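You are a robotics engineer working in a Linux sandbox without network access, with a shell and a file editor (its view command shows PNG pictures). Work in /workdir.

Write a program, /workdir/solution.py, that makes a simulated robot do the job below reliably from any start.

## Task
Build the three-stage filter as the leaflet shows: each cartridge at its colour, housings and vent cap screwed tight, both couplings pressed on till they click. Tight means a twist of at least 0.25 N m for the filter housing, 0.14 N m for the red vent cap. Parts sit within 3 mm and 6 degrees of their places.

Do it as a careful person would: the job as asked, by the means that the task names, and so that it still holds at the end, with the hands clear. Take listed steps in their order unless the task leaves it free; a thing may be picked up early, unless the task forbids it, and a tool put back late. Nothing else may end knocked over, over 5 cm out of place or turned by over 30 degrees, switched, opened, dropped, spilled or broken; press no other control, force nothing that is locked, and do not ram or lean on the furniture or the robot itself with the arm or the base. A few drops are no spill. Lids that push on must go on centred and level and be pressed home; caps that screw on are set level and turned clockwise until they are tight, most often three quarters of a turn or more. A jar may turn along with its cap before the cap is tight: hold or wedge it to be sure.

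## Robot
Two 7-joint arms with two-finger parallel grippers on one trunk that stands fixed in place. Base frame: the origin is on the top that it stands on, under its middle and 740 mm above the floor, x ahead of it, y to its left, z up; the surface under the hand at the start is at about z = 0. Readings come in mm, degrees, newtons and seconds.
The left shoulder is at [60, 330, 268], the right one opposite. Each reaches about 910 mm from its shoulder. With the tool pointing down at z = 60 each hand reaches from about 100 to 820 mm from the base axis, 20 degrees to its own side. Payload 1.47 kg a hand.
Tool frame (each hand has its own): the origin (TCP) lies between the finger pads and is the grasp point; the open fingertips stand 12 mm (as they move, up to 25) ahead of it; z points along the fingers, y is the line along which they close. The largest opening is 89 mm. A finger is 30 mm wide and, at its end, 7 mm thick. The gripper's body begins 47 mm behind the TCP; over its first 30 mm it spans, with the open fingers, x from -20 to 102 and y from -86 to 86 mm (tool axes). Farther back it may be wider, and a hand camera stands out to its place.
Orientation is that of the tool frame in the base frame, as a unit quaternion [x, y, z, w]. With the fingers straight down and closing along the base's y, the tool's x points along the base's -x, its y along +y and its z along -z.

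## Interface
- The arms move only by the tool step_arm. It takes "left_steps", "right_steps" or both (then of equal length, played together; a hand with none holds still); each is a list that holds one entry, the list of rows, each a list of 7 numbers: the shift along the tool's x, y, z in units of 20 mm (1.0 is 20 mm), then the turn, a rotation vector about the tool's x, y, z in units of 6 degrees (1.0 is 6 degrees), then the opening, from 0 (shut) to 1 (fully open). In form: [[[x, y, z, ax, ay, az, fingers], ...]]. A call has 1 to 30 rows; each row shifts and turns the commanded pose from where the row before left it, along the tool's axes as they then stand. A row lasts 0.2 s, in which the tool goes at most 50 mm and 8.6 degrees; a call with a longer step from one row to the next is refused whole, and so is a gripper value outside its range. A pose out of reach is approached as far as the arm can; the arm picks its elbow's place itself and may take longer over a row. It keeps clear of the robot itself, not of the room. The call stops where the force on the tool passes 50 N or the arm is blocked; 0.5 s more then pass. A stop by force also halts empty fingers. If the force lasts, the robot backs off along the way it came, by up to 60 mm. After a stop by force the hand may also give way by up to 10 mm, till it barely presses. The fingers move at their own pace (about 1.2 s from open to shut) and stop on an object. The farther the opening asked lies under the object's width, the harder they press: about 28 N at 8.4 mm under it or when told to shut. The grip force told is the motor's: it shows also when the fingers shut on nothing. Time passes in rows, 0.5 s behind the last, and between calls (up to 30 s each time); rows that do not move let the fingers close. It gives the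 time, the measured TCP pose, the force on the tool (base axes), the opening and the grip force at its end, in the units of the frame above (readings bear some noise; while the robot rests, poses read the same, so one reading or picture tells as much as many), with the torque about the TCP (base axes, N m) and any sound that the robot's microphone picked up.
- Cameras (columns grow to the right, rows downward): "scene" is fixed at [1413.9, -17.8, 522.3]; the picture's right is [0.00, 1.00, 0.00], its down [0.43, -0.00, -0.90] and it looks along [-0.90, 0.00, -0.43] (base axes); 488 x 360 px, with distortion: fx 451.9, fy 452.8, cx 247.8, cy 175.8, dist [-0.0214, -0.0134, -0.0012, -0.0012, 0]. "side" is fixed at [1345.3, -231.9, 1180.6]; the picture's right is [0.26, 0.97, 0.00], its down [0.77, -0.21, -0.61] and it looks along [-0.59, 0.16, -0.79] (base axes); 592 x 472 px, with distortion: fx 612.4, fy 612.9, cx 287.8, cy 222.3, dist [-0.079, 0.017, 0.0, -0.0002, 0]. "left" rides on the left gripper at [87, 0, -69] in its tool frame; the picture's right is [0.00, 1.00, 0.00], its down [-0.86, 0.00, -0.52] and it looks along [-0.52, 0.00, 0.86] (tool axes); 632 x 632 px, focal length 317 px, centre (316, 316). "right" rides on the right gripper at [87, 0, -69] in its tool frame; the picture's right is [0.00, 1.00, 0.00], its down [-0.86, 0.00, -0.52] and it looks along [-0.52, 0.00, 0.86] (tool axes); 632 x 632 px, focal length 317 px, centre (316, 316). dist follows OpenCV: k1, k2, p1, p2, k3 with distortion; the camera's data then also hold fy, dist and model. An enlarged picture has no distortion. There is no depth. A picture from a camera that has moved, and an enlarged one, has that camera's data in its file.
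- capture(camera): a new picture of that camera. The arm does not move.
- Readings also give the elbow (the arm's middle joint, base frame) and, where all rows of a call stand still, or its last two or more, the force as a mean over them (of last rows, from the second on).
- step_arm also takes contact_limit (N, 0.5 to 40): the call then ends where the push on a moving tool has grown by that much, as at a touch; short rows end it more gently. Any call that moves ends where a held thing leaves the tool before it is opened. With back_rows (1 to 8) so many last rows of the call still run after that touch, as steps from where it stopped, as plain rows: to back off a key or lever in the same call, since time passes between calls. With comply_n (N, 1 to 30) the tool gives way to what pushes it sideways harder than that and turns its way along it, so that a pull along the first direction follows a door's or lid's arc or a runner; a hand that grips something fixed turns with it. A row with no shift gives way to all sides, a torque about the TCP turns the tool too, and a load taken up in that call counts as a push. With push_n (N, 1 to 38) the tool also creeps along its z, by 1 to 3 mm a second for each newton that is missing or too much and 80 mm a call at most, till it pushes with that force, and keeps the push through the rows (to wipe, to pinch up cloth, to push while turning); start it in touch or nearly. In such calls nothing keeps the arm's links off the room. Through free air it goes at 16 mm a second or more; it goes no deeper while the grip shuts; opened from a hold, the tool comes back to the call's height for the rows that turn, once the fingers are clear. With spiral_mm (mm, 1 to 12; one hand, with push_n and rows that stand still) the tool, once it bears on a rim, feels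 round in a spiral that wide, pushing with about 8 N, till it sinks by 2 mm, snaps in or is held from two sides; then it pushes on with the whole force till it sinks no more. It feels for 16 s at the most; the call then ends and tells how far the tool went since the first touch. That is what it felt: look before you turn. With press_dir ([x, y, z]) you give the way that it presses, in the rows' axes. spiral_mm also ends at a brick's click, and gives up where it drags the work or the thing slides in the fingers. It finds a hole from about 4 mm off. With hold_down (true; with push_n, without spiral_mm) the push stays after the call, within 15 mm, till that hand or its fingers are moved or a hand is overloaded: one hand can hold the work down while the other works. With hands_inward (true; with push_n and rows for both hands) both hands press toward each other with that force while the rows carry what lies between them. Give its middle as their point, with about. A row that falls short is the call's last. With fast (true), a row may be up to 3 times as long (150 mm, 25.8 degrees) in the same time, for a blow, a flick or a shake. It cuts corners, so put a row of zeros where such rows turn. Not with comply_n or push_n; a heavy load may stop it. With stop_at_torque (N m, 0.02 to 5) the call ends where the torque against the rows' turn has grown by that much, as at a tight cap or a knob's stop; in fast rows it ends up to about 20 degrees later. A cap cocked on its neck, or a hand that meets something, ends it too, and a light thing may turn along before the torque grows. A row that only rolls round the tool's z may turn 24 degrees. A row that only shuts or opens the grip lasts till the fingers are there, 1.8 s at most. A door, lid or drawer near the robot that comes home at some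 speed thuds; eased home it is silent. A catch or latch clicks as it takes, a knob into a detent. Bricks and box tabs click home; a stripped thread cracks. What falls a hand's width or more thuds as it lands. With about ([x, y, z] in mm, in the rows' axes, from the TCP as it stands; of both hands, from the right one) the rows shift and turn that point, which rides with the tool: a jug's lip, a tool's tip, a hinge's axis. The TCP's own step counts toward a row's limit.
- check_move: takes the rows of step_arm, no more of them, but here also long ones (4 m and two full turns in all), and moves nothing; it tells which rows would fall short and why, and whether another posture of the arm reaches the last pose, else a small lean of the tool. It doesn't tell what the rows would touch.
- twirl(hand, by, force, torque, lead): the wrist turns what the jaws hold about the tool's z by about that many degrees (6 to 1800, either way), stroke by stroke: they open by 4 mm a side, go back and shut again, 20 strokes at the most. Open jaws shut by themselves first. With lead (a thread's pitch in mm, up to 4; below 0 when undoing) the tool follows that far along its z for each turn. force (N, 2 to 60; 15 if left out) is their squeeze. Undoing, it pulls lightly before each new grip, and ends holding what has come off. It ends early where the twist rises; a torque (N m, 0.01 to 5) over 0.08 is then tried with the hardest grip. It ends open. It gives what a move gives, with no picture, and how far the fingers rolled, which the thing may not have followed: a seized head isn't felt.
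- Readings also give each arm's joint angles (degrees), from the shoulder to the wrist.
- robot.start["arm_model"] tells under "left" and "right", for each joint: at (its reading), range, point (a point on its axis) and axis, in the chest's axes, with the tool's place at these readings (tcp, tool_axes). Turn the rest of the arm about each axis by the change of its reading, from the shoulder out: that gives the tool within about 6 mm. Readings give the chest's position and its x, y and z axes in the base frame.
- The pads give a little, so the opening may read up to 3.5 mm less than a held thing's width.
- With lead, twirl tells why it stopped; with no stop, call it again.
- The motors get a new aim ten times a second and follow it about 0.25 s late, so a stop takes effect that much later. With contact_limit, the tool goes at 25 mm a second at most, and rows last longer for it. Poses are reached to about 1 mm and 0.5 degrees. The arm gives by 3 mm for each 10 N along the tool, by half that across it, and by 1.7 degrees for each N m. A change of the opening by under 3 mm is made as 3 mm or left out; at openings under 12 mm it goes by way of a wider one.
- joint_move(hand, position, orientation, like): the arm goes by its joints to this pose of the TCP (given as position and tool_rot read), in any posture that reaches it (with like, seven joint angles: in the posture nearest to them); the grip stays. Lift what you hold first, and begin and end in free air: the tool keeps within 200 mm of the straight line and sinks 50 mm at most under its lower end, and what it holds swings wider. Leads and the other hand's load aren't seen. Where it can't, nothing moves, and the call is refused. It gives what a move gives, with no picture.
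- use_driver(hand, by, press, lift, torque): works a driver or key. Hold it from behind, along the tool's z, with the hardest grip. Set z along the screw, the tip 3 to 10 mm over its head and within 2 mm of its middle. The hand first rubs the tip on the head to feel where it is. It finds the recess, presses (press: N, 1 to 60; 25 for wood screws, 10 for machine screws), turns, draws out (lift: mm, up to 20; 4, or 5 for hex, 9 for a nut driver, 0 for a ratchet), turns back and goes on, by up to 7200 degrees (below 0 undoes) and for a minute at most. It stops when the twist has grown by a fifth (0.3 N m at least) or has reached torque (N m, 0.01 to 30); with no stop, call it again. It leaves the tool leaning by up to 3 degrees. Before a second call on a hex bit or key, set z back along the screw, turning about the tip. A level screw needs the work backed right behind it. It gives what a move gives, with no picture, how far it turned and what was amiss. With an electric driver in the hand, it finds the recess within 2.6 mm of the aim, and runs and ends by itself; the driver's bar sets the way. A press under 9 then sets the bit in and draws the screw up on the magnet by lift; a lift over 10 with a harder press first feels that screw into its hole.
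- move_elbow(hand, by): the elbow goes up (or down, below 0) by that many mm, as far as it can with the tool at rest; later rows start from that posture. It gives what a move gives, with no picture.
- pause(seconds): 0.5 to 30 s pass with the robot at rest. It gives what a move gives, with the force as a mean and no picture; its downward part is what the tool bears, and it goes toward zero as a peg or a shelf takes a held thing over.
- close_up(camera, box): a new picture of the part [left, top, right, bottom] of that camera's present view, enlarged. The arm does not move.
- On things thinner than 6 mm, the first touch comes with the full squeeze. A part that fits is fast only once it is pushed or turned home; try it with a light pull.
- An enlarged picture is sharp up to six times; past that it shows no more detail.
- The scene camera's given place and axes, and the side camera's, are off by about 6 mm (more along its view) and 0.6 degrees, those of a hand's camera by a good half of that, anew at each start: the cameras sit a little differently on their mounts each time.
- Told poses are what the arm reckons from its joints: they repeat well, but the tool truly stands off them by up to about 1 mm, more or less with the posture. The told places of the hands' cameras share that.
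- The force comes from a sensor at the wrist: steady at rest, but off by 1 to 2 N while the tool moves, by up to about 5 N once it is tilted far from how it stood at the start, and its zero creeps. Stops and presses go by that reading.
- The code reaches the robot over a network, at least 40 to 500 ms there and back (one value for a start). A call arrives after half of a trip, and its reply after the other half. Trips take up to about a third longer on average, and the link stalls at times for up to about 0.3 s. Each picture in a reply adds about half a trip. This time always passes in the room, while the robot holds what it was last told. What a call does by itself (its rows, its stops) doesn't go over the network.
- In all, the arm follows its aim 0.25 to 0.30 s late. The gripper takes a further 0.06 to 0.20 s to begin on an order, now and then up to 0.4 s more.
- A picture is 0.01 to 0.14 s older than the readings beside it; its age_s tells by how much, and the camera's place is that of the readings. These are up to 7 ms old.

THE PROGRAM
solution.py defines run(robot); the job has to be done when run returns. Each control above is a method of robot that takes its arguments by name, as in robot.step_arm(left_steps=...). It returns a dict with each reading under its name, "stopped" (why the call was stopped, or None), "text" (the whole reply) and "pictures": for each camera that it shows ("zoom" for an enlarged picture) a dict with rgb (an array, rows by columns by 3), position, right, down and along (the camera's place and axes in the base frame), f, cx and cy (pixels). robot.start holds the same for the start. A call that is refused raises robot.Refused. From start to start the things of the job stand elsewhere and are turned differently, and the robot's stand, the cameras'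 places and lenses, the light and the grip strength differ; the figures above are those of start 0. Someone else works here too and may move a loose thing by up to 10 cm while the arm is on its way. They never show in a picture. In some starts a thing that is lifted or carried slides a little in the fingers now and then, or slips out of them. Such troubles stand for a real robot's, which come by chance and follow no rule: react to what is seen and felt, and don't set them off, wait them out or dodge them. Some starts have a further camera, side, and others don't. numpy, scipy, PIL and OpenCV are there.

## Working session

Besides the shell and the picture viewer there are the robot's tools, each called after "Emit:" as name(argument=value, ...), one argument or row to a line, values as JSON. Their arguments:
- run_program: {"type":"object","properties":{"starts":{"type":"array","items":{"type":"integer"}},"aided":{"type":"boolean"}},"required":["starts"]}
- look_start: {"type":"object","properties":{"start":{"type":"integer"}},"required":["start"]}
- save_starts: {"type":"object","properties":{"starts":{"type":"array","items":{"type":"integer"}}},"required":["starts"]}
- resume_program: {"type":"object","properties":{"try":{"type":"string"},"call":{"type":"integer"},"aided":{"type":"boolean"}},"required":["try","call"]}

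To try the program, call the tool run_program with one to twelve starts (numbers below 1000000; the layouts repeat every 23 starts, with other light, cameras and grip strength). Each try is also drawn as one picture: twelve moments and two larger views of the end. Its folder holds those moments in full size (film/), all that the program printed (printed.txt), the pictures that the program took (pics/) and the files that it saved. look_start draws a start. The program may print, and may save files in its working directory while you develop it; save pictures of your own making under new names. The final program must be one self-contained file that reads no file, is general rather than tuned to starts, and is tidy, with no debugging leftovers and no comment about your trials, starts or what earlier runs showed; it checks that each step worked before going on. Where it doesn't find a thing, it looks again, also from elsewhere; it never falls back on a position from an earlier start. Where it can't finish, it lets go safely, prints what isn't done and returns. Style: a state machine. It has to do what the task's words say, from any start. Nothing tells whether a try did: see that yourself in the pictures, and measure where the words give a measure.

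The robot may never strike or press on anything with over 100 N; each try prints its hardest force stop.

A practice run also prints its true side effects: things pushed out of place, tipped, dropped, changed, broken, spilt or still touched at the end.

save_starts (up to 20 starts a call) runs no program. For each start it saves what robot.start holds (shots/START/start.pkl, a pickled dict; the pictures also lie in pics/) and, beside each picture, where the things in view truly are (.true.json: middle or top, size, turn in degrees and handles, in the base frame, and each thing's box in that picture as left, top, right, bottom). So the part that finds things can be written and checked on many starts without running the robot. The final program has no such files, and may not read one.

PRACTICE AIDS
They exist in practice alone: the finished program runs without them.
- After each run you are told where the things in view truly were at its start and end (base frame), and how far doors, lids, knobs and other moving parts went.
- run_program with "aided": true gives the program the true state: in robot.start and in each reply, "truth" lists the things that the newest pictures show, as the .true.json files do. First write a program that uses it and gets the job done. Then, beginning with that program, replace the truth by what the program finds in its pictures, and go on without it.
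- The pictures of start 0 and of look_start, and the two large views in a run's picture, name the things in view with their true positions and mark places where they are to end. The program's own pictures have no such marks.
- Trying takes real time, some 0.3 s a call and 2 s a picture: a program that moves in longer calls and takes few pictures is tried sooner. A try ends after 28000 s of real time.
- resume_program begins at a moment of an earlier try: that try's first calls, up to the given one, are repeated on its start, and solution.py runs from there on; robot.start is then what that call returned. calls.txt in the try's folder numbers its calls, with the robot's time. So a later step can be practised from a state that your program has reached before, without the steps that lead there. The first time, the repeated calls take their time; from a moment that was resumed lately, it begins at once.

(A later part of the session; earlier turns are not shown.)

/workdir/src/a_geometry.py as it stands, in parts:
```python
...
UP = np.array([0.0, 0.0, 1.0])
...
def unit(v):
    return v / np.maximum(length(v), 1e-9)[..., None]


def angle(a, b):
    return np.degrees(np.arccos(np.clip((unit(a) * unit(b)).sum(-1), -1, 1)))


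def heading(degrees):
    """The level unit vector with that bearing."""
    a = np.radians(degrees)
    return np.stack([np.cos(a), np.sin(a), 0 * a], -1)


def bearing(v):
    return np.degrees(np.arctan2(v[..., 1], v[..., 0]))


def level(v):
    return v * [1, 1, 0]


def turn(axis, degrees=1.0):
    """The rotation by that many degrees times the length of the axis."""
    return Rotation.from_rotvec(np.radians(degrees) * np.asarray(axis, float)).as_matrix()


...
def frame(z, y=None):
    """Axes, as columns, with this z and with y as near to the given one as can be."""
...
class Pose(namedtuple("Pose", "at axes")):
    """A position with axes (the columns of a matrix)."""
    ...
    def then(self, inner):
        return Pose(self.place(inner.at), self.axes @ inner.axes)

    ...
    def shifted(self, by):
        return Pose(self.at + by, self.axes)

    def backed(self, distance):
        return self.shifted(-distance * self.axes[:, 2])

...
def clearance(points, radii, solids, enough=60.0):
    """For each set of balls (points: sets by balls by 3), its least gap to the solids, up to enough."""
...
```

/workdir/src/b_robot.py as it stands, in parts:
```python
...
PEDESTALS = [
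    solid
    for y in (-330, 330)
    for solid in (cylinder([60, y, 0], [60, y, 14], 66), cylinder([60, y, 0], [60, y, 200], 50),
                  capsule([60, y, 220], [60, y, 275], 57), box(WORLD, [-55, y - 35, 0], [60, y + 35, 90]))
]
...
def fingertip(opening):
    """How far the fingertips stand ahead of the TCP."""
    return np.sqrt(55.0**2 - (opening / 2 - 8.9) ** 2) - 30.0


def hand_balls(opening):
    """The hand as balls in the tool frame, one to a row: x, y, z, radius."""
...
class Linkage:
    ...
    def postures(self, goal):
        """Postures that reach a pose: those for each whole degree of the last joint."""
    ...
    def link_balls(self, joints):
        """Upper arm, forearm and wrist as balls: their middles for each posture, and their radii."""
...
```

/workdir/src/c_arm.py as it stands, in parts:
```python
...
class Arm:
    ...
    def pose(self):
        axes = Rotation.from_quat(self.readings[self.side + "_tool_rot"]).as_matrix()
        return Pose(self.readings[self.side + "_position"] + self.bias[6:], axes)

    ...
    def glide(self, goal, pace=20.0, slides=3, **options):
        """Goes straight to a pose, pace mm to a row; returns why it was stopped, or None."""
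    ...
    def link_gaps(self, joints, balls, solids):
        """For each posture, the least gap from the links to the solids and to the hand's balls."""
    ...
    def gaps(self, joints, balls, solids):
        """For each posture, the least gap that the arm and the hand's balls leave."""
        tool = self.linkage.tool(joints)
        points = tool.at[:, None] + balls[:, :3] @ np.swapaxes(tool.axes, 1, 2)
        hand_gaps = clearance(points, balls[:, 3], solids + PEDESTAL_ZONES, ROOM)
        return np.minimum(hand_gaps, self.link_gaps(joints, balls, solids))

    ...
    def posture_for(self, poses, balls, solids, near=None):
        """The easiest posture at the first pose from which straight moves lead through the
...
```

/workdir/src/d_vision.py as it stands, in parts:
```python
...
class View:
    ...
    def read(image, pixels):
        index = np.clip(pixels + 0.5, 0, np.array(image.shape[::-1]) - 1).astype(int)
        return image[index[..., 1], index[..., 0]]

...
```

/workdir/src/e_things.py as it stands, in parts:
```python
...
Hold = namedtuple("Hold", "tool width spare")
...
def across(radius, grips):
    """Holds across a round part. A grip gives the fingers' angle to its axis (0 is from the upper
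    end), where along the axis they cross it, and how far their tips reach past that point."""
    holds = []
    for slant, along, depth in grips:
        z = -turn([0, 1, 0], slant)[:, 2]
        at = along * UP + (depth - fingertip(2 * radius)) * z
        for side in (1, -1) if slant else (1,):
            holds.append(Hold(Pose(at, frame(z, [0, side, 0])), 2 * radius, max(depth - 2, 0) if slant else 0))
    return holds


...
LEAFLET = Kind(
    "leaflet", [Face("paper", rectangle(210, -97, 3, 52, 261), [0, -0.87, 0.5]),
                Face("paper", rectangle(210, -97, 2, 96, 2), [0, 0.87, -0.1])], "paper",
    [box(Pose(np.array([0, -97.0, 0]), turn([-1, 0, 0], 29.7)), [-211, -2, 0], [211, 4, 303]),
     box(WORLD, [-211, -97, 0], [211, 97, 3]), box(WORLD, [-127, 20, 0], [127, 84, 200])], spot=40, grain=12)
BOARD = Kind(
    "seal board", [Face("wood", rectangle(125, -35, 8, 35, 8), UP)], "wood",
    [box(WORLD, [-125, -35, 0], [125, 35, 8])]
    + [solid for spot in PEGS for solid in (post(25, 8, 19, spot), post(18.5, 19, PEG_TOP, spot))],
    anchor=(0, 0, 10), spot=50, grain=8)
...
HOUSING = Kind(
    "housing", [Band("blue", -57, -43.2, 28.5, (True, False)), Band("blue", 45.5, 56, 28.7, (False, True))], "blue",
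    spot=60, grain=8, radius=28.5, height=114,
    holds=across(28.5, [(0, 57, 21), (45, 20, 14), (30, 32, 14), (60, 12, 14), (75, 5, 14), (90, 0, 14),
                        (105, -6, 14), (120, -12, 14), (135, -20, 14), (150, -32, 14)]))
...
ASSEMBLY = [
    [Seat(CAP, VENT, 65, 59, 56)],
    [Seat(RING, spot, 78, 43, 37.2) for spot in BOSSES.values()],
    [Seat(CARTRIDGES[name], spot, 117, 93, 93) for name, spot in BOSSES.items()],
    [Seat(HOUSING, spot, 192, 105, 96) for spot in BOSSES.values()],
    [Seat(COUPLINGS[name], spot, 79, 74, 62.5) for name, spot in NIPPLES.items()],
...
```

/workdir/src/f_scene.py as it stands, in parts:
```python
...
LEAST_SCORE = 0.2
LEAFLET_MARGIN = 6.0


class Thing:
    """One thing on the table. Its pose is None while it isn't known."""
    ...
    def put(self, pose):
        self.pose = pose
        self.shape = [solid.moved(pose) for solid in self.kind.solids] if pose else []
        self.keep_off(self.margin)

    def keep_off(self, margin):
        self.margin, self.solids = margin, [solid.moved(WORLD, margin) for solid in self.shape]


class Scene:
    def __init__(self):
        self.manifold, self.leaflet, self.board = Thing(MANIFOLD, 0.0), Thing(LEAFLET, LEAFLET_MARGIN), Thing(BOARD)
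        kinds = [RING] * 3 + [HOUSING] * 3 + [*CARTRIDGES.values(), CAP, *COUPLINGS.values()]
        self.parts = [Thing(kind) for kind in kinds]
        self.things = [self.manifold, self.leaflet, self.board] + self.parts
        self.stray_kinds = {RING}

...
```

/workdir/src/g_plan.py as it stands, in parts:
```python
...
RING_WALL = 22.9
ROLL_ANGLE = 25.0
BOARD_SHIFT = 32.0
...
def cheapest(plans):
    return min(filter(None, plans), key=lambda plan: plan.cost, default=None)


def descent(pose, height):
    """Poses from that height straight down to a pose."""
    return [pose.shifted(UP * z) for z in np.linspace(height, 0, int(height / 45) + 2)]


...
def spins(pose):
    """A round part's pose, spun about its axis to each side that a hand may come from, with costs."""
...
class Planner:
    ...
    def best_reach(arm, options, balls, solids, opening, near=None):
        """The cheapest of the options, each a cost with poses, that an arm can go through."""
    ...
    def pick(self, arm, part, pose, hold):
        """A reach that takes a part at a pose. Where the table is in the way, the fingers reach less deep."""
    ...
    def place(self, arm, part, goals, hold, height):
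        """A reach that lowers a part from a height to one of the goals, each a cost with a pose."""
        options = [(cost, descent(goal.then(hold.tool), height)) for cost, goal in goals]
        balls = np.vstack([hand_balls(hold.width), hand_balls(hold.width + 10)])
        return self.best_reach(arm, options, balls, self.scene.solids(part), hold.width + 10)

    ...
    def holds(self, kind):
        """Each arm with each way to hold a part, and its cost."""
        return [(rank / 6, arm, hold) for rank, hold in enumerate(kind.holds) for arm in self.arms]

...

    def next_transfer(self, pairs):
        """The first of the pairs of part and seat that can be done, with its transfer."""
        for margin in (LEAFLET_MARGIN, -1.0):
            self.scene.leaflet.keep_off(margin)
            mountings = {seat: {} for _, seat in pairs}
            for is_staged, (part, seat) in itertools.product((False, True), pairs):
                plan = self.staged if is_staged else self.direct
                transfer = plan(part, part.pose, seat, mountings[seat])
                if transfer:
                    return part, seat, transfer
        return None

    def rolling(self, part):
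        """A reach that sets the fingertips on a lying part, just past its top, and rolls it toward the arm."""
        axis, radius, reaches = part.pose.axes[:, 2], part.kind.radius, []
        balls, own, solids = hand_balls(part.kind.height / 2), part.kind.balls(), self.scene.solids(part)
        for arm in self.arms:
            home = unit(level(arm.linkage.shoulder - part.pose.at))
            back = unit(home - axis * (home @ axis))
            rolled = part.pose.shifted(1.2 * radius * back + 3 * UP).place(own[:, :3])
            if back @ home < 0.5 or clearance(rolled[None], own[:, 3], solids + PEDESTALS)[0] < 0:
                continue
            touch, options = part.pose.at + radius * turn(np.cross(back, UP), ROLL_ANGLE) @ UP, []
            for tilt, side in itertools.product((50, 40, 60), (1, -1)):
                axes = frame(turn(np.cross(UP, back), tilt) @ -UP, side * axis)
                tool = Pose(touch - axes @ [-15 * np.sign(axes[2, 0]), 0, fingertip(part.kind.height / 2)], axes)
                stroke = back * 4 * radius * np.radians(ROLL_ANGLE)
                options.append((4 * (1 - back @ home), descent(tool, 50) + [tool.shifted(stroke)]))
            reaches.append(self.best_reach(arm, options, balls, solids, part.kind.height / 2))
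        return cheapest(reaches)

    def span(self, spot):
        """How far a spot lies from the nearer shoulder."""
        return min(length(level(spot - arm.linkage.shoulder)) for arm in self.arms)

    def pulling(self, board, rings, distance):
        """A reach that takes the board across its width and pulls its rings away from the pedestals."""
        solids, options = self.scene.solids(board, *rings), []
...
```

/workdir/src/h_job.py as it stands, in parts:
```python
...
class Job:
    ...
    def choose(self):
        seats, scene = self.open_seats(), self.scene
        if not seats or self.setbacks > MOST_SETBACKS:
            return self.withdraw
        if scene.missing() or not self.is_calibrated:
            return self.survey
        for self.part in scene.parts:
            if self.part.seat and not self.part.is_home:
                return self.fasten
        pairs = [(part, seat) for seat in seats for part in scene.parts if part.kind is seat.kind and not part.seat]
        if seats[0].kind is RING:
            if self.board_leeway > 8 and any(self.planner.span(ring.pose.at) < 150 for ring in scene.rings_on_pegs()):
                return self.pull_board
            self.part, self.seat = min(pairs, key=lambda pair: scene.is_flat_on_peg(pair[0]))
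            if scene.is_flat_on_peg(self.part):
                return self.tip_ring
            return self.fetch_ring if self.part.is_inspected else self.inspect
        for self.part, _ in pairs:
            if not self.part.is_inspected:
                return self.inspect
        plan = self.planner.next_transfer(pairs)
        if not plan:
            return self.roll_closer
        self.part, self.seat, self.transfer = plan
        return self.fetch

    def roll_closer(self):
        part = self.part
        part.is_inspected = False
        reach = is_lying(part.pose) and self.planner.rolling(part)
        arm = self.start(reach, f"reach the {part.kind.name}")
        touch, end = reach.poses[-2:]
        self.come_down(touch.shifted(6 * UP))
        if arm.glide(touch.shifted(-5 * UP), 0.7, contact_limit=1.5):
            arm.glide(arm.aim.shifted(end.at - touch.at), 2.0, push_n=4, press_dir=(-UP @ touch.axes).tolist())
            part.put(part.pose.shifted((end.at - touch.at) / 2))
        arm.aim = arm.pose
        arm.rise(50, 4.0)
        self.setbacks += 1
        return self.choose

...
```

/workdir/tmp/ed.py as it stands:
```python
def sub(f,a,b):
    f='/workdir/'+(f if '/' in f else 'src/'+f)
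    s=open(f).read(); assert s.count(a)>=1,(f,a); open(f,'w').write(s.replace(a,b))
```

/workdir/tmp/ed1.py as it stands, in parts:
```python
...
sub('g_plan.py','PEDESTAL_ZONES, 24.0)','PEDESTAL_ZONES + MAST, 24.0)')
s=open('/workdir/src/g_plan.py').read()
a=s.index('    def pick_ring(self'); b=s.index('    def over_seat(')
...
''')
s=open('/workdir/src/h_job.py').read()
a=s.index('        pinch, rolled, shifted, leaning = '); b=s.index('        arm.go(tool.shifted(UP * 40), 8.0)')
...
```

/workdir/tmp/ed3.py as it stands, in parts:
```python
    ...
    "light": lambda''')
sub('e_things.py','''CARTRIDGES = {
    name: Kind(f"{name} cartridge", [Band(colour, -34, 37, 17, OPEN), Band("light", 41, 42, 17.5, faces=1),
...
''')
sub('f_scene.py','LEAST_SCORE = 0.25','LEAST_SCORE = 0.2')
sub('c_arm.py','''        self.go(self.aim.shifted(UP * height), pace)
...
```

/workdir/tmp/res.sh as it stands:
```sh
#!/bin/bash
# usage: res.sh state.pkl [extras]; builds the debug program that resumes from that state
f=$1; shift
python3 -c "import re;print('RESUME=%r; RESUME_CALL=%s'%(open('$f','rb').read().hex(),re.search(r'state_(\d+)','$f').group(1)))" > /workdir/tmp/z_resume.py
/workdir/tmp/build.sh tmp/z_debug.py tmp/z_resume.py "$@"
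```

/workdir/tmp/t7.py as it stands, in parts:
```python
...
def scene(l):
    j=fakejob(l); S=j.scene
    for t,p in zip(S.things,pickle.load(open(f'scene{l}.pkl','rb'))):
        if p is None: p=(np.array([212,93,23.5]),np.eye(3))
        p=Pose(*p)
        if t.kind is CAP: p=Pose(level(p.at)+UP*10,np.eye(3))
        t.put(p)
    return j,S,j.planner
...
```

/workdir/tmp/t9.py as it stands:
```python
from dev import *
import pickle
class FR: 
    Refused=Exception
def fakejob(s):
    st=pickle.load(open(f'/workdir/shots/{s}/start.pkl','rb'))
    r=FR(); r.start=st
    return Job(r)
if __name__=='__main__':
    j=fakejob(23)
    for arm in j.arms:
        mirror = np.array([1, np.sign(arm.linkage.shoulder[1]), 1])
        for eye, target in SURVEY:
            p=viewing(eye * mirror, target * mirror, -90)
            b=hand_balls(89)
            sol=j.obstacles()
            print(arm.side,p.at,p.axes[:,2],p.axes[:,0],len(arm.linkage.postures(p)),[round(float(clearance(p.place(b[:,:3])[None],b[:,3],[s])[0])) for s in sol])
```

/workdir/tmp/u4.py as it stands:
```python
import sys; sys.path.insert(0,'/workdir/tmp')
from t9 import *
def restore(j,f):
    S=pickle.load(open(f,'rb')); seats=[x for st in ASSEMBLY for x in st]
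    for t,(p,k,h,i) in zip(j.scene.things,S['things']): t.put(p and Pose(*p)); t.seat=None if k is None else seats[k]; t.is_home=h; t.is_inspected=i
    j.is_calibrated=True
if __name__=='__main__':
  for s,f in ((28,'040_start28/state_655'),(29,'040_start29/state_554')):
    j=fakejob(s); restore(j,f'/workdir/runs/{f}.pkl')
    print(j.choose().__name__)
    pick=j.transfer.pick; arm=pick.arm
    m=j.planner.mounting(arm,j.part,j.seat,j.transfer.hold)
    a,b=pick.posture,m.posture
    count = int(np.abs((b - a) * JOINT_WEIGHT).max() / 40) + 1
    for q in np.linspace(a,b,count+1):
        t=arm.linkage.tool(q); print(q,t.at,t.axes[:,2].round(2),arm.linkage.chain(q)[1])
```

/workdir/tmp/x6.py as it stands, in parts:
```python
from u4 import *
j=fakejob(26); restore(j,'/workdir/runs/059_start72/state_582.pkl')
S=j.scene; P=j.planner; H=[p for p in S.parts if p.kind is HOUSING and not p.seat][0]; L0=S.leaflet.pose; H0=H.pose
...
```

```bash
cd /workdir && python3 - <<'E'
import re
p='src/g_plan.py'; s=open(p).read()
a=s.index('    def rolling(self, part):'); b=s.index('    def span(self, spot):')
s=s[:a]+'''    def rolling(self, part):
        """A reach that sets the fingertips on a lying part, best just past its top, and rolls it toward the arm."""
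        axis, radius, reaches = part.pose.axes[:, 2], part.kind.radius, []
        balls, own, solids = hand_balls(0), part.kind.balls(), self.scene.solids(part)
        tips = balls[balls[:, 2] > 0, :3]
        for arm in self.arms:
            home = unit(level(arm.linkage.shoulder - part.pose.at))
            back = unit(home - axis * (home @ axis))
            rolled = part.pose.shifted(radius * back + 3 * UP).place(own[:, :3])
            if back @ home < 0.5 or clearance(rolled[None], own[:, 3], solids + PEDESTALS)[0] < 0:
                continue
            over, options = np.cross(back, UP), []
            for past, along, tilt, yaw, roll in itertools.product(
                    (25, 5, -15, -30), (0, -0.43, 0.43), (48, 62), (90, 70, 110), range(0, 360, 90)):
                normal, side = turn(over, past) @ UP, heading(bearing(home) + yaw)
                axes = frame(turn(side, tilt) @ -UP, side) @ turn(UP, roll)
                touch = part.pose.place([0, 0, along * part.kind.height]) + radius * normal
                tool = Pose(touch - axes @ tips[(tips @ axes.T @ normal).argmin()], axes)
                stroke = turn(over, past / 2 - ROLL_ANGLE / 4) @ back * 2 * radius * np.radians(ROLL_ANGLE)
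                cost = 4 * (1 - back @ home) - past / 10 + 3 * abs(along) + roll % 180 / 90
                options.append((cost, descent(tool, 50) + [tool.shifted(stroke)]))
            reaches.append(self.best_reach(arm, options, balls, solids, 0.0))
        return cheapest(reaches)

'''+s[b:]
s=s.replace('ROLL_ANGLE = 25.0','ROLL_ANGLE = 50.0')
open(p,'w').write(s)
p='src/h_job.py'; s=open(p).read()
s=s.replace('''            arm.glide(arm.aim.shifted(end.at - touch.at), 2.0, push_n=4, press_dir=(-UP @ touch.axes).tolist())
            part.put(part.pose.shifted((end.at - touch.at) / 2))
''','''            stroke = end.at - touch.at
            down = np.cross(stroke, np.cross(stroke, UP))
            arm.glide(arm.aim.shifted(stroke), 2.0, push_n=4, press_dir=(unit(down) @ touch.axes).tolist())
            part.put(part.pose.shifted(level(stroke) / 2))
''')
open(p,'w').write(s)
E
cd tmp; cat > x7.py <<'E'
from u4 import *
import time
j=fakejob(26); restore(j,'/workdir/runs/059_start72/state_582.pkl')
S=j.scene; P=j.planner; H=[p for p in S.parts if p.kind is HOUSING and not p.seat][0]; H0=H.pose
ax=H0.axes[:,2]; back=np.cross(UP,ax); back*=-np.sign(back[0]); seat=ASSEMBLY[3][2]
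for d in (0,10,20,30,40,50,60,70,80,90,98):
    H.put(H0.shifted(d*back)); t=time.time(); T=P.next_transfer([(H,seat)]); r=None if T else P.rolling(H)
    if T: T=T[2]; print(d,'pick',T.pick.arm.side,round(angle(T.hold.tool.axes[:,2],-UP)),T.pick.posture.round(),T.stop and T.stop.at,S.leaflet.margin,round(time.time()-t))
    elif r: print(d,'roll',r.arm.side,round(r.cost,1),r.posture.round(),r.poses[-2].at,r.poses[-1].at-r.poses[-2].at,round(time.time()-t))
    else: print(d,'none')
E
python3 x7.py; grep -E "^(choose|roll_closer)" ../runs/059_start72/log.txt | tail -12 | head -3;  grep -B1 -E "^(roll_closer)" ../runs/059_start80/log.txt
```

```text
0 none
10 roll right 9.8 [  3.  93.  76.  39. -59.  18. -24.] [840.2  71.8  78.3] [-43.2   8.8 -23. ] 3
20 roll right 7.9 [  2.  91.  72.  42. -56.  16. -24.] [837.2  72.3  81.1] [-45.8   9.3 -17. ] 3
30 roll left 2.9 [ 19.  56.   2.  67. -96.  24. 108.] [838.2  70.1  82. ] [-48.    9.8  -8.6] 3
40 roll right 1.8 [ 19.  77.  17.  36.  48.  19. -75.] [847.5  63.2  79.4] [-48.7   9.9   0. ] 3
50 roll right 1.6 [ 19.  75.  21.  38. -25.  21.   5.] [838.3  70.7  82.1] [-48.7   9.9   0. ] 3
60 roll left 0.3 [ 48.  62. -41.  74.  18.  13.  28.] [824.6  74.9  82.1] [-48.7   9.9   0. ] 3
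70 roll left 0.4 [ 52.  62. -45.  77.  28.  12.  21.] [814.8  76.9  82.1] [-48.7   9.9   0. ] 3
80 none
90 pick left 45 [-1. 67.  1. 41. 51. 72. 52.] None -1.0 2
98 none
choose call 544 t=1266 cpu=69 wall=1061 
roll_closer call 544 t=1266 cpu=71 wall=1063 housing
choose call 546 t=1274 cpu=71 wall=1068 
choose call 554 t=1302 cpu=72 wall=1102 
roll_closer call 554 t=1302 cpu=75 wall=1105 housing
--
choose call 949 t=2086 cpu=133 wall=1741 
roll_closer call 949 t=2086 cpu=138 wall=1746 blue coupling
```

```bash
cd /workdir/tmp; cat > x8.py <<'E'
from u4 import *
j=fakejob(26); restore(j,'/workdir/runs/059_start72/state_582.pkl')
S=j.scene; P=j.planner; H=[p for p in S.parts if p.kind is HOUSING and not p.seat][0]; H0=H.pose
ax=H0.axes[:,2]; back=np.cross(UP,ax); back*=-np.sign(back[0]); over=np.cross(back,UP); S.leaflet.keep_off(-1); solids=S.solids(H)
for op in (0,40):
 balls=hand_balls(op); tips=balls[balls[:,2]>fingertip(op)-24,:3]
 for arm in j.arms:
  home=unit(level(arm.linkage.shoulder-H0.at))
  for past in (-15,-30,-40,-50):
   for along in (-0.46,0,0.46):
    res=[]
    for tilt,yaw,roll in itertools.product(range(40,95,7),range(60,121,10),range(0,360,45)):
        normal,side=turn(over,past)@UP,heading(bearing(home)+yaw)
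        axes=frame(turn(side,tilt)@-UP,side)@turn(UP,roll)
        touch=H0.place([0,0,along*114])+28.5*normal
        tool=Pose(touch-axes@tips[(tips@axes.T@normal).argmin()],axes)
        q=arm.linkage.postures(tool)
        if len(q):
            g=arm.gaps(q[::3],balls,solids); res.append((round(g.max()),tilt,yaw,roll,int(q[::3][g.argmax(),3])))
    res.sort(reverse=True); good=[r for r in res if r[0]>1]
    if res: print(op,arm.side,past,along,len(res),len(good),res[:3])
E
python3 x8.py
```

```text
0 left -15 -0.46 440 0 [(-2, 68, 110, 315, 60), (-2, 68, 110, 135, 60), (-4, 75, 110, 135, 63)]
0 left -15 0 444 0 [(-9, 75, 120, 0, 62), (-10, 75, 120, 135, 61), (-10, 68, 120, 225, 56)]
0 left -15 0.46 446 0 [(-9, 54, 60, 315, 46), (-9, 54, 60, 135, 46), (-9, 47, 60, 315, 36)]
0 left -30 -0.46 448 0 [(0, 68, 110, 315, 62), (0, 68, 110, 135, 62), (-1, 75, 110, 0, 65)]
0 left -30 0 448 0 [(-8, 68, 120, 0, 62), (-8, 61, 120, 45, 56), (-8, 54, 120, 45, 52)]
0 left -30 0.46 448 0 [(-7, 89, 60, 45, 60), (-8, 89, 60, 0, 60), (-8, 61, 60, 315, 54)]
0 left -40 -0.46 448 1 [(3, 54, 120, 45, 60), (1, 68, 110, 0, 63), (1, 61, 120, 90, 67)]
0 left -40 0 448 0 [(-7, 75, 120, 45, 63), (-7, 40, 120, 315, 54), (-7, 40, 120, 135, 54)]
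0 left -40 0.46 448 0 [(-6, 89, 60, 45, 62), (-6, 89, 60, 0, 62), (-7, 61, 60, 315, 56)]
0 left -50 -0.46 448 2 [(3, 61, 120, 90, 62), (2, 47, 90, 315, 66), (1, 68, 110, 45, 63)]
0 left -50 0 448 0 [(-7, 68, 120, 0, 64), (-7, 40, 120, 180, 61), (-7, 40, 120, 0, 61)]
0 left -50 0.46 448 0 [(-4, 89, 60, 45, 63), (-5, 89, 60, 0, 63), (-8, 89, 60, 270, 64)]
0 right -15 -0.46 44 0 [(0, 89, 110, 315, 31), (0, 89, 110, 0, 31), (0, 82, 110, 315, 27)]
0 right -30 -0.46 153 6 [(8, 61, 110, 270, 27), (8, 61, 110, 90, 27), (7, 82, 110, 0, 31)]
0 right -40 -0.46 210 24 [(24, 68, 120, 270, 27), (24, 68, 120, 90, 27), (20, 75, 120, 270, 28)]
0 right -50 -0.46 248 40 [(25, 68, 120, 270, 29), (25, 68, 120, 90, 27), (24, 75, 120, 0, 27)]
40 left -15 -0.46 430 0 [(1, 75, 110, 45, 63), (1, 61, 120, 180, 59), (1, 61, 120, 0, 59)]
40 left -15 0 436 0 [(-5, 75, 120, 45, 61), (-8, 68, 120, 45, 58), (-9, 75, 120, 315, 58)]
40 left -15 0.46 440 0 [(-1, 89, 60, 45, 54), (-2, 89, 60, 225, 55), (-10, 54, 60, 225, 41)]
40 left -30 -0.46 446 8 [(4, 61, 120, 180, 61), (4, 61, 120, 0, 61), (3, 68, 110, 45, 61)]
40 left -30 0 448 0 [(-3, 68, 120, 315, 58), (-3, 68, 120, 135, 58), (-3, 68, 120, 45, 61)]
40 left -30 0.46 448 0 [(1, 89, 60, 45, 57), (-2, 89, 60, 225, 58), (-9, 54, 60, 225, 45)]
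40 left -40 -0.46 448 24 [(8, 61, 120, 180, 63), (8, 61, 120, 0, 63), (7, 54, 120, 45, 62)]
40 left -40 0 448 0 [(-2, 68, 120, 315, 59), (-2, 68, 120, 135, 59), (-3, 75, 120, 135, 62)]
40 left -40 0.46 448 1 [(2, 89, 60, 45, 59), (-5, 89, 60, 225, 61), (-10, 61, 60, 225, 54)]
40 left -50 -0.46 448 34 [(8, 40, 120, 180, 59), (8, 40, 120, 0, 59), (7, 61, 120, 180, 64)]
40 left -50 0 448 0 [(-4, 75, 120, 135, 63), (-7, 40, 80, 225, 64), (-8, 82, 120, 135, 66)]
40 left -50 0.46 448 1 [(3, 89, 60, 45, 60), (-8, 89, 60, 225, 63), (-9, 89, 60, 90, 66)]
40 right -15 -0.46 56 6 [(22, 82, 120, 0, 28), (19, 75, 120, 0, 27), (7, 89, 120, 0, 28)]
40 right -30 -0.46 114 13 [(22, 68, 120, 0, 28), (18, 75, 120, 0, 33), (17, 82, 120, 0, 34)]
40 right -40 -0.46 204 34 [(23, 75, 120, 270, 26), (22, 75, 120, 90, 27), (21, 68, 120, 0, 33)]
40 right -50 -0.46 248 35 [(21, 75, 120, 270, 31), (21, 75, 120, 90, 31), (20, 61, 120, 0, 29)]
```

```bash
cd /workdir && cat > /tmp/e.py <<'E'
import sys; sys.path.insert(0,'/workdir/tmp')
from ed import sub
sub('g_plan.py','''        balls, own, solids = hand_balls(0), part.kind.balls(), self.scene.solids(part)
        tips = balls[balls[:, 2] > 0, :3]
''','''        balls, own, solids = hand_balls(0.4 * part.kind.height), part.kind.balls(), self.scene.solids(part)
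        tips = balls[balls[:, 2] > 0, :3]
''')
sub('g_plan.py','''(0, -0.43, 0.43), (48, 62), (90, 70, 110), range(0, 360, 90)):''','''(0.2, -0.45, 0.45), (50, 68), (90, 60, 120), range(0, 360, 90)):''')
sub('g_plan.py','''options, balls, solids, 0.0))''','''options, balls, solids, 0.4 * part.kind.height))''')
E
python3 /tmp/e.py; cd tmp; python3 x7.py; sed -i 's/for margin in (LEAFLET_MARGIN, -1.0):/for margin in (LEAFLET_MARGIN, -1.0, -8.0):/' ../src/g_plan.py; python3 x7.py
```

```text
0 none
10 roll right 10.0 [   2.   94.   80.   40.  -33.   21. -146.] [835.7  74.7  89.5] [-43.2   8.8 -23. ] 3
20 roll left 4.8 [-29. 107. 103.  55. -71.  30. -43.] [890.9 207.1  80. ] [-48.    9.8  -8.6] 3
30 roll left 3.6 [-24.  90.  83.  48. -61.  40. 147.] [886.8 203.6  83.7] [-48.    9.8  -8.6] 3
40 roll left 2.8 [ 147. -102.  -87.   61.  -63.   24.  -43.] [880.8 209.2  77.4] [-48.7   9.9   0. ] 3
50 roll right 1.5 [ 34.  71. -14.  42. -28.  27.  55.] [833.4  48.5  81.1] [-48.7   9.9   0. ] 3
60 roll right 1.4 [ 38.  68. -19.  49. -24.  23.  55.] [823.8  50.4  81.1] [-48.7   9.9   0. ] 3
70 roll left 0.3 [ 46.  62. -37.  66. -14.  23.  64.] [821.8  51.5  81.1] [-48.7   9.9   0. ] 3
80 none
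90 pick left 45 [-1. 67.  1. 41. 51. 72. 52.] None -1.0 2
98 none
0 roll left 4.2 [-22. 102.  98.  44. -57.  29. -52.] [910.5 203.1  80. ] [-48.    9.8  -8.6] 4
10 roll left 3.2 [ 159. -104.  -77.   43.  -63.   31.  -51.] [910.1 203.2  77.4] [-48.7   9.9   0. ] 4
20 roll left 3.3 [-19.  85.  72.  41. -43.  38. 140.] [896.6 201.6  83.7] [-48.    9.8  -8.6] 4
30 roll left 1.2 [-18.  84.  69.  42. -40.  37. -41.] [896.2 201.7  81.1] [-48.7   9.9   0. ] 4
40 roll left 1.5 [-24.  88.  80.  48. -56.  38. 146.] [886.4 203.7  81.1] [-48.7   9.9   0. ] 4
50 roll left 1.2 [-26.  81.  68.  56. -43.  32. 144.] [876.6 205.7  81.1] [-48.7   9.9   0. ] 4
60 roll left 0.6 [ 51.  71. -51.  61.  15.  25.  48.] [831.6  49.5  81.1] [-48.7   9.9   0. ] 4
70 roll left 0.3 [ 26.  57.  -2.  62. -59.  34.  84.] [821.8  51.5  81.1] [-48.7   9.9   0. ] 4
80 roll left 0.3 [ 25.  55.   0.  66. -63.  34.  87.] [812.   53.5  81.1] [-48.7   9.9   0. ] 4
90 pick left 45 [-1. 67.  1. 41. 51. 72. 52.] None -1.0 2
98 pick left 45 [-1. 63.  2. 48. 51. 70. 50.] None -8.0 3
```

```bash
cd /workdir/tmp; cat > x9.py <<'E'
from u4 import *
j=fakejob(26); restore(j,'/workdir/runs/059_start72/state_582.pkl')
S=j.scene; P=j.planner; H=[p for p in S.parts if p.kind is HOUSING and not p.seat][0]; H0=H.pose
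ax=H0.axes[:,2]; back=np.cross(UP,ax); back*=-np.sign(back[0]); S.leaflet.keep_off(-1); solids=S.solids(H)
b=np.vstack([hand_balls(57),hand_balls(65)])
for d in (45,60,75,90,98):
  for arm in j.arms:
    out=[]
    for h in HOUSING.holds[1::2]:
      for hh in (h,HOUSING.holds[HOUSING.holds.index(h)+1] if False else h._replace(tool=Pose(h.tool.at,h.tool.axes*[-1,-1,1]))):
        for k,(c,sp) in enumerate(spins(H0.shifted(d*back))):
            t=sp.then(hh.tool); low=(t.place(b[:,:3])[:,2]-b[:,3]).min(); bk=np.clip((2-low)/max(-t.axes[2,2],.1),0,h.spare); t=t.backed(bk)
            if (t.place(b[:,:3])[:,2]-b[:,3]).min()<1.5: continue
            q=arm.linkage.postures(t)
            if len(q):
                g=arm.gaps(q,b,solids)
                if g.max()>-6: out.append((round(g.max()),int((g>1.5).sum()),round(angle(h.tool.axes[:,2],-UP)),k,[len(arm.linkage.postures(t.shifted(UP*z))) for z in (0,45,95)],bool(arm.posture_for(descent(t,95),b,solids)),bool(arm.posture_for(descent(t,45),b,solids))))
    out.sort(reverse=True); print(d,arm.side,len(out),*out[:5],sep='\n    ' if out else ' ')
E
python3 x9.py
```

```text
45 left 0
45 right 0
60 left 0
60 right 0
75 left 0
75 right 0
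90
    left
    1
    (2, 62, 45, 3, [105, 111, 111], True, True)
90 right 0
98
    left
    1
    (2, 71, 45, 3, [109, 123, 137], False, False)
98
    right
    1
    (-2, 0, 150, 1, [90, 101, 112], False, False)
```

```bash
cd /workdir/tmp; cat > x9.py <<'E'
from u4 import *
j=fakejob(26); restore(j,'/workdir/runs/059_start72/state_582.pkl')
S=j.scene; P=j.planner; H=[p for p in S.parts if p.kind is HOUSING and not p.seat][0]; H0=H.pose
ax=H0.axes[:,2]; back=np.cross(UP,ax); back*=-np.sign(back[0]); S.leaflet.keep_off(-1); solids=S.solids(H)
b=np.vstack([hand_balls(57),hand_balls(65)])
for d in (45,60,75,90):
  for arm in j.arms:
    out=[]
    for h in HOUSING.holds:
        for k,(c,sp) in enumerate(spins(H0.shifted(d*back))):
            t=sp.then(h.tool); low=(t.place(b[:,:3])[:,2]-b[:,3]).min(); bk=np.clip((2-low)/max(-t.axes[2,2],.1),0,h.spare); t=t.backed(bk)
            low=(t.place(b[:,:3])[:,2]-b[:,3]).min()
            q=arm.linkage.postures(t)
            if len(q):
                g=arm.link_gaps(q,b,solids); i=g.argmax(); L,r=arm.linkage.link_balls(q[i:i+1])
                worst=np.argmin([clearance(L[:,n:n+1],r[n:n+1],solids)[0] for n in range(13)])
                out.append((round(g.max()),int((g>1.5).sum()),'slant',round(angle(h.tool.axes[:,2],-UP)),'roll',k,'low',round(low,1),'hand',round(clearance(t.place(b[:,:3])[None],b[:,3],solids[1:])[0]),'ball',worst,q[i].round()))
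    out.sort(key=lambda e:-e[0]); print(d,arm.side,len(out)); [print('    ',*o) for o in out[:5]]
E
python3 x9.py
```

```text
45 left 14
     -8 0 slant 105 roll 5 low 2.0 hand -8 ball 10 [ 19.  66.  -2.  57. -33.  32. 126.]
     -8 0 slant 105 roll 5 low 2.0 hand -8 ball 10 [ 19.  66.  -2.  57. -33.  32. -54.]
     -20 0 slant 60 roll 5 low 0.8 hand 11 ball 11 [ 159. -102.  -81.   48.  -78.   54.   86.]
     -20 0 slant 60 roll 5 low 0.8 hand 11 ball 11 [-21. 102.  99.  48. -78.  54. -94.]
     -22 0 slant 90 roll 5 low 2.0 hand -15 ball 11 [-150.  -68.  154.   61.   39.   26.   74.]
45 right 0
60 left 20
     23 49 slant 45 roll 5 low -1.9 hand 27 ball 11 [ 166. -106.  -61.   29.  -73.   68.   66.]
     23 49 slant 45 roll 5 low -1.9 hand -8 ball 11 [ 166. -106.  -61.   29.  -73.   68. -114.]
     -3 0 slant 105 roll 5 low 2.0 hand -12 ball 11 [ 32.  64. -23.  66.  -4.  25. 113.]
     -3 0 slant 105 roll 5 low 2.0 hand -12 ball 11 [ 32.  64. -23.  66.  -4.  25. -67.]
     -15 0 slant 90 roll 5 low 2.0 hand -25 ball 11 [-142.  -68.  143.   66.   55.   28.   65.]
60 right 2
     6 14 slant 150 roll 5 low -3.9 hand 1 ball 11 [-170. -106.  -84.   27.  -47.   27.  -99.]
     6 14 slant 150 roll 5 low -17.7 hand 1 ball 11 [-170. -106.  -84.   27.  -47.   27.   81.]
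75 left 22
     25 70 slant 45 roll 5 low -1.9 hand 20 ball 11 [ 159. -113.  -57.   45.  -82.   69.   73.]
     25 70 slant 45 roll 5 low -1.9 hand -19 ball 11 [ -21.  113.  123.   45.  -82.   69. -107.]
     6 50 slant 105 roll 5 low 2.0 hand -13 ball 5 [-124.  -82.  114.   68.   66.   37.   79.]
     6 50 slant 105 roll 5 low 2.0 hand -13 ball 5 [  56.   82.  -66.   68.   66.   37. -101.]
     1 0 slant 105 roll 3 low 2.0 hand -11 ball 5 [-166.  -66. -169.   54.  -38.   46.  121.]
75 right 6
     19 65 slant 150 roll 3 low 1.1 hand 2 ball 11 [-170. -112.  -54.   30.  -82.   40.  -83.]
     19 65 slant 150 roll 3 low -19.9 hand 2 ball 11 [-170. -112.  -54.   30.  -82.   40.   97.]
     6 8 slant 150 roll 5 low -3.9 hand -3 ball 11 [  1. 109.  98.  41. -63.  24. -87.]
     6 8 slant 150 roll 5 low -17.7 hand -3 ball 11 [  1. 109.  98.  41. -63.  24.  93.]
     -17 0 slant 135 roll 5 low -1.9 hand 0 ball 11 [   7.  110.  112.   37. -106.   34.  -57.]
90 left 32
     30 62 slant 45 roll 3 low 2.0 hand 13 ball 11 [-18. 105. 116.  36. -73.  74.  77.]
     30 62 slant 45 roll 3 low 2.0 hand -10 ball 11 [ 162. -105.  -64.   36.  -73.   74. -103.]
     27 66 slant 45 roll 5 low -1.9 hand 11 ball 11 [ 151. -112.  -68.   55.  -75.   64.   76.]
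     27 66 slant 45 roll 5 low -1.9 hand -23 ball 11 [ 151. -112.  -68.   55.  -75.   64. -104.]
     21 46 slant 105 roll 5 low 2.0 hand -16 ball 11 [-121.  -81.  113.   73.   69.   36.   76.]
90 right 11
     27 74 slant 150 roll 1 low -21.4 hand -2 ball 11 [  8. 110. 119.  31. -75.  44. 105.]
     16 18 slant 150 roll 3 low 1.1 hand -2 ball 11 [ -0. 110. 103.  44. -70.  31. -76.]
     16 18 slant 150 roll 3 low -19.9 hand -2 ball 11 [ -0. 110. 103.  44. -70.  31. 104.]
     2 1 slant 150 roll 5 low -3.9 hand -9 ball 11 [ -3. 106.  86.  51. -57.  17. -83.]
     2 1 slant 150 roll 5 low -17.7 hand -9 ball 11 [ -3. 106.  86.  51. -57.  17.  97.]
```

```bash
cd /workdir && cat > /tmp/e.py <<'E'
import sys; sys.path.insert(0,'/workdir/tmp')
from ed import sub
sub('e_things.py','''        for side in (1, -1) if slant else (1,):
            holds.append(Hold(Pose(at, frame(z, [0, side, 0])), 2 * radius, max(depth - 2, 0) if slant else 0))
''','''        spare = max(depth - 2, 0) * (1 + 0.8 * abs(z[2])) if slant else 0
        holds += [Hold(Pose(at, frame(z, [0, side, 0])), 2 * radius, spare) for side in ((1, -1) if slant else (1,))]
''')
sub('g_plan.py','''(LEAFLET_MARGIN, -1.0, -8.0)''','''(LEAFLET_MARGIN, -1.0)''')
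E
python3 /tmp/e.py; cd tmp; python3 x7.py
```

```text
0 none
10 roll right 10.0 [   2.   94.   80.   40.  -33.   21. -146.] [835.7  74.7  89.5] [-43.2   8.8 -23. ] 3
20 roll left 4.8 [-29. 107. 103.  55. -71.  30. -43.] [890.9 207.1  80. ] [-48.    9.8  -8.6] 3
30 roll left 3.6 [-24.  90.  83.  48. -61.  40. 147.] [886.8 203.6  83.7] [-48.    9.8  -8.6] 3
40 roll left 2.8 [ 147. -102.  -87.   61.  -63.   24.  -43.] [880.8 209.2  77.4] [-48.7   9.9   0. ] 3
50 roll right 1.5 [ 34.  71. -14.  42. -28.  27.  55.] [833.4  48.5  81.1] [-48.7   9.9   0. ] 3
60 pick left 45 [-13.  71.  36.  43.  21.  58.  51.] None 6.0 1
70 pick left 45 [-2. 63.  4. 49. 55. 63. 40.] None -1.0 2
80 none
90 pick left 45 [-1. 67.  1. 41. 51. 72. 52.] None -1.0 2
98 none
```

```bash
cd /workdir && sed -i 's/(25, 5, -15, -30), (0.2/(25, 5, -15, -30, -40), (0.2/' src/g_plan.py; cd tmp; python3 x7.py | head -3; cat > x10.py <<'E'
from u4 import *
j=fakejob(26); restore(j,'/workdir/runs/059_start72/state_582.pkl')
S=j.scene; P=j.planner; H=[p for p in S.parts if p.kind is HOUSING and not p.seat][0]
S.leaflet.keep_off(-1)
def br(arm,options,balls,solids,op,near=None):
    res=[]
    for c,poses in options:
        gs=[]
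        for p in poses:
            q=arm.linkage.postures(p); gs.append(round(arm.gaps(q[::2],balls,solids).max()) if len(q) else -99)
        if min(gs)>-6: res.append((min(gs),round(c,1),gs,poses[-2].at.round(),bool(arm.posture_for(poses,balls,solids))))
    res.sort(key=lambda e:-e[0]); print(arm.side,*res[:8],sep='\n  ')
P.best_reach=br; P.rolling(H)
E
python3 x10.py
```

```text
0 none
10 roll right 10.0 [   2.   94.   80.   40.  -33.   21. -146.] [835.7  74.7  89.5] [-43.2   8.8 -23. ] 3
20 roll left 4.8 [-29. 107. 103.  55. -71.  30. -43.] [890.9 207.1  80. ] [-48.    9.8  -8.6] 3
left
  (-1, np.float64(0.9), [6, 3, -1, 12], array([911., 203.,  80.]), False)
  (-5, np.float64(0.9), [6, 3, -1, -5], array([911., 203.,  80.]), False)
right
```

```bash
cd /workdir && cat > /tmp/e.py <<'E'
import sys; sys.path.insert(0,'/workdir/tmp')
from ed import sub
sub('g_plan.py','(25, 5, -15, -30, -40), (0.2','(25, 5, -15), (0.2')
sub('g_plan.py','''    def next_transfer(self, pairs):
        """The first of the pairs of part and seat that can be done, with its transfer."""
        for margin in (LEAFLET_MARGIN, -1.0):
            self.scene.leaflet.keep_off(margin)
            mountings = {seat: {} for _, seat in pairs}
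            for is_staged, (part, seat) in itertools.product((False, True), pairs):
                plan = self.staged if is_staged else self.direct
                transfer = plan(part, part.pose, seat, mountings[seat])
                if transfer:
                    return part, seat, transfer
        return None
''','''    def next_transfer(self, pairs):
        """The first of the pairs of part and seat that can be done, with its transfer."""
        mountings = {seat: {} for _, seat in pairs}
        for way, (part, seat) in itertools.product((self.direct, self.staged), pairs):
            transfer = way(part, part.pose, seat, mountings[seat])
            if transfer:
                return part, seat, transfer
        return None

    def past_leaflet(self, plan, subject):
        """Makes a plan that keeps as far from the leaflet as it can."""
        for margin in LEAFLET_MARGINS:
            self.scene.leaflet.keep_off(margin)
            found = plan(subject)
            if found:
                return found
        return None
''')
sub('f_scene.py','LEAFLET_MARGIN = 6.0\n','# The balls that stand for an arm are ample, so the last margins still leave a gap.\nLEAFLET_MARGINS = (6.0, -1.0, -6.0)\n')
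sub('f_scene.py','Thing(LEAFLET, LEAFLET_MARGIN), Thing(BOARD)','Thing(LEAFLET, LEAFLET_MARGINS[0]), Thing(BOARD)')
sub('h_job.py','plan = self.planner.next_transfer(pairs)','plan = self.planner.past_leaflet(self.planner.next_transfer, pairs)')
sub('h_job.py','self.planner.rolling(part)','self.planner.past_leaflet(self.planner.rolling, part)')
E
python3 /tmp/e.py; cd tmp; sed -i 's/P.next_transfer(\[(H,seat)\])/P.past_leaflet(P.next_transfer,[(H,seat)])/; s/P.rolling(H)/P.past_leaflet(P.rolling,H)/; s/round(r.cost,1),/round(r.cost,1),S.leaflet.margin,/' x7.py; python3 x7.py; grep -n "next_transfer\|LEAFLET_MARGIN\b" *.py | grep -v "^x\|bak" | head; cd ..; ls runs/059_start72/state_5*; tmp/res.sh runs/059_start72/state_532.pkl
```

```text
0 roll left 4.2 -6.0 [-22. 102.  98.  44. -57.  29. -52.] [910.5 203.1  80. ] [-48.    9.8  -8.6] 4
10 roll left 3.2 -6.0 [ 159. -104.  -77.   43.  -63.   31.  -51.] [910.1 203.2  77.4] [-48.7   9.9   0. ] 5
20 roll left 4.8 -1.0 [-29. 107. 103.  55. -71.  30. -43.] [890.9 207.1  80. ] [-48.    9.8  -8.6] 4
30 roll left 6.1 6.0 [ 16.  56.   9.  62. -68.  35.  -7.] [838.6  93.5  93.8] [-45.8   9.3 -17. ] 4
40 roll right 3.8 6.0 [ 14.  76.  28.  40. -36.  19.   8.] [849.6  48.6  83.7] [-48.    9.8  -8.6] 4
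50 roll right 1.5 6.0 [ 34.  71. -14.  42. -28.  27.  55.] [833.4  48.5  81.1] [-48.7   9.9   0. ] 4
60 pick left 45 [-13.  71.  36.  43.  21.  58.  51.] None 6.0 1
70 pick left 45 [-2. 63.  4. 49. 55. 63. 40.] None -1.0 2
80 pick right 150 [  23.   67.    1.   49.   76.   38. -122.] [180.  120.   28.5] -6.0 4
90 pick left 45 [-1. 67.  1. 41. 51. 72. 52.] None -1.0 2
98 pick right 150 [  3.  78.  53.  49.   7.  29. -88.] [180.  120.   28.5] -6.0 4
t19.py:6:        r=P.next_transfer([(p,ASSEMBLY[3][2])])
t7.py:32:            r=P.next_transfer(pairs)
runs/059_start72/state_532.pkl
runs/059_start72/state_534.pkl
runs/059_start72/state_544.pkl
runs/059_start72/state_546.pkl
runs/059_start72/state_556.pkl
runs/059_start72/state_558.pkl
runs/059_start72/state_568.pkl
runs/059_start72/state_570.pkl
runs/059_start72/state_580.pkl
runs/059_start72/state_582.pkl
```

Emit:
resume_program(
  try="059_start72",
  call=532,
  aided=true,
)

```text
start 72: the program ran to its end; ended at 1502 s after 122 calls; force stops 0; side effects: none; picture: runs/060_start72/film.png
truly, at the start (base frame, mm): red seal ring middle [455.0, -114.0, 21.0], turned -4.0 degrees; white sediment cartridge middle [213.0, -120.0, 42.0], turned 8.0 degrees; red seal ring middle [540.0, -119.0, 21.0], turned -4.0 degrees; black carbon cartridge middle [343.0, -222.0, 42.0], turned -57.0 degrees; red seal ring middle [624.0, -124.0, 21.0], turned -4.0 degrees; orange ceramic cartridge middle [179.0, -246.0, 42.0], turned -153.0 degrees; filter housing middle [888.0, 122.0, 29.0], turned 88.0 degrees; filter housing middle [855.0, -180.0, 29.0], turned 21.0 degrees; filter housing middle [813.0, -45.0, 29.0], turned -111.0 degrees; blue hose coupling middle [280.0, -83.0, 13.0], turned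 -75.0 degrees; green hose coupling middle [120.0, -59.0, 13.0], turned -12.0 degrees; red vent cap middle [700.0, -214.0, 10.0], turned -36.0 degrees; filter leaflet middle [539.0, 170.0, 133.0], turned 7.0 degrees; seal board middle [540.0, -119.0, 11.0], turned -4.0 degrees
truly, at the end (base frame, mm): red seal ring middle [411.0, -10.0, 37.0], turned -43.0 degrees; white sediment cartridge middle [409.0, -10.0, 93.0], turned 5.0 degrees; red seal ring middle [501.0, -10.0, 37.0], turned -48.0 degrees; black carbon cartridge middle [499.0, -10.0, 93.0], turned -59.0 degrees; red seal ring middle [590.0, -10.0, 37.0], turned -94.0 degrees; orange ceramic cartridge middle [589.0, -10.0, 93.0], turned 132.0 degrees; filter housing middle [833.0, 136.0, 29.0], turned 165.0 degrees; filter housing middle [500.0, -10.0, 96.0], turned -72.0 degrees; filter housing middle [410.0, -10.0, 96.0], turned -93.0 degrees; blue hose coupling middle [280.0, -83.0, 13.0], turned -75.0 degrees; green hose coupling middle [120.0, -59.0, 13.0], turned -12.0 degrees; red vent cap middle [657.0, 10.0, 56.0], turned 60.0 degrees
not done: the housing at (90.0, 0.0) on the manifold
not done: the blue coupling at (-200.0, -12.0) on the manifold
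not done: the green coupling at (200.0, -12.0) on the manifold
```

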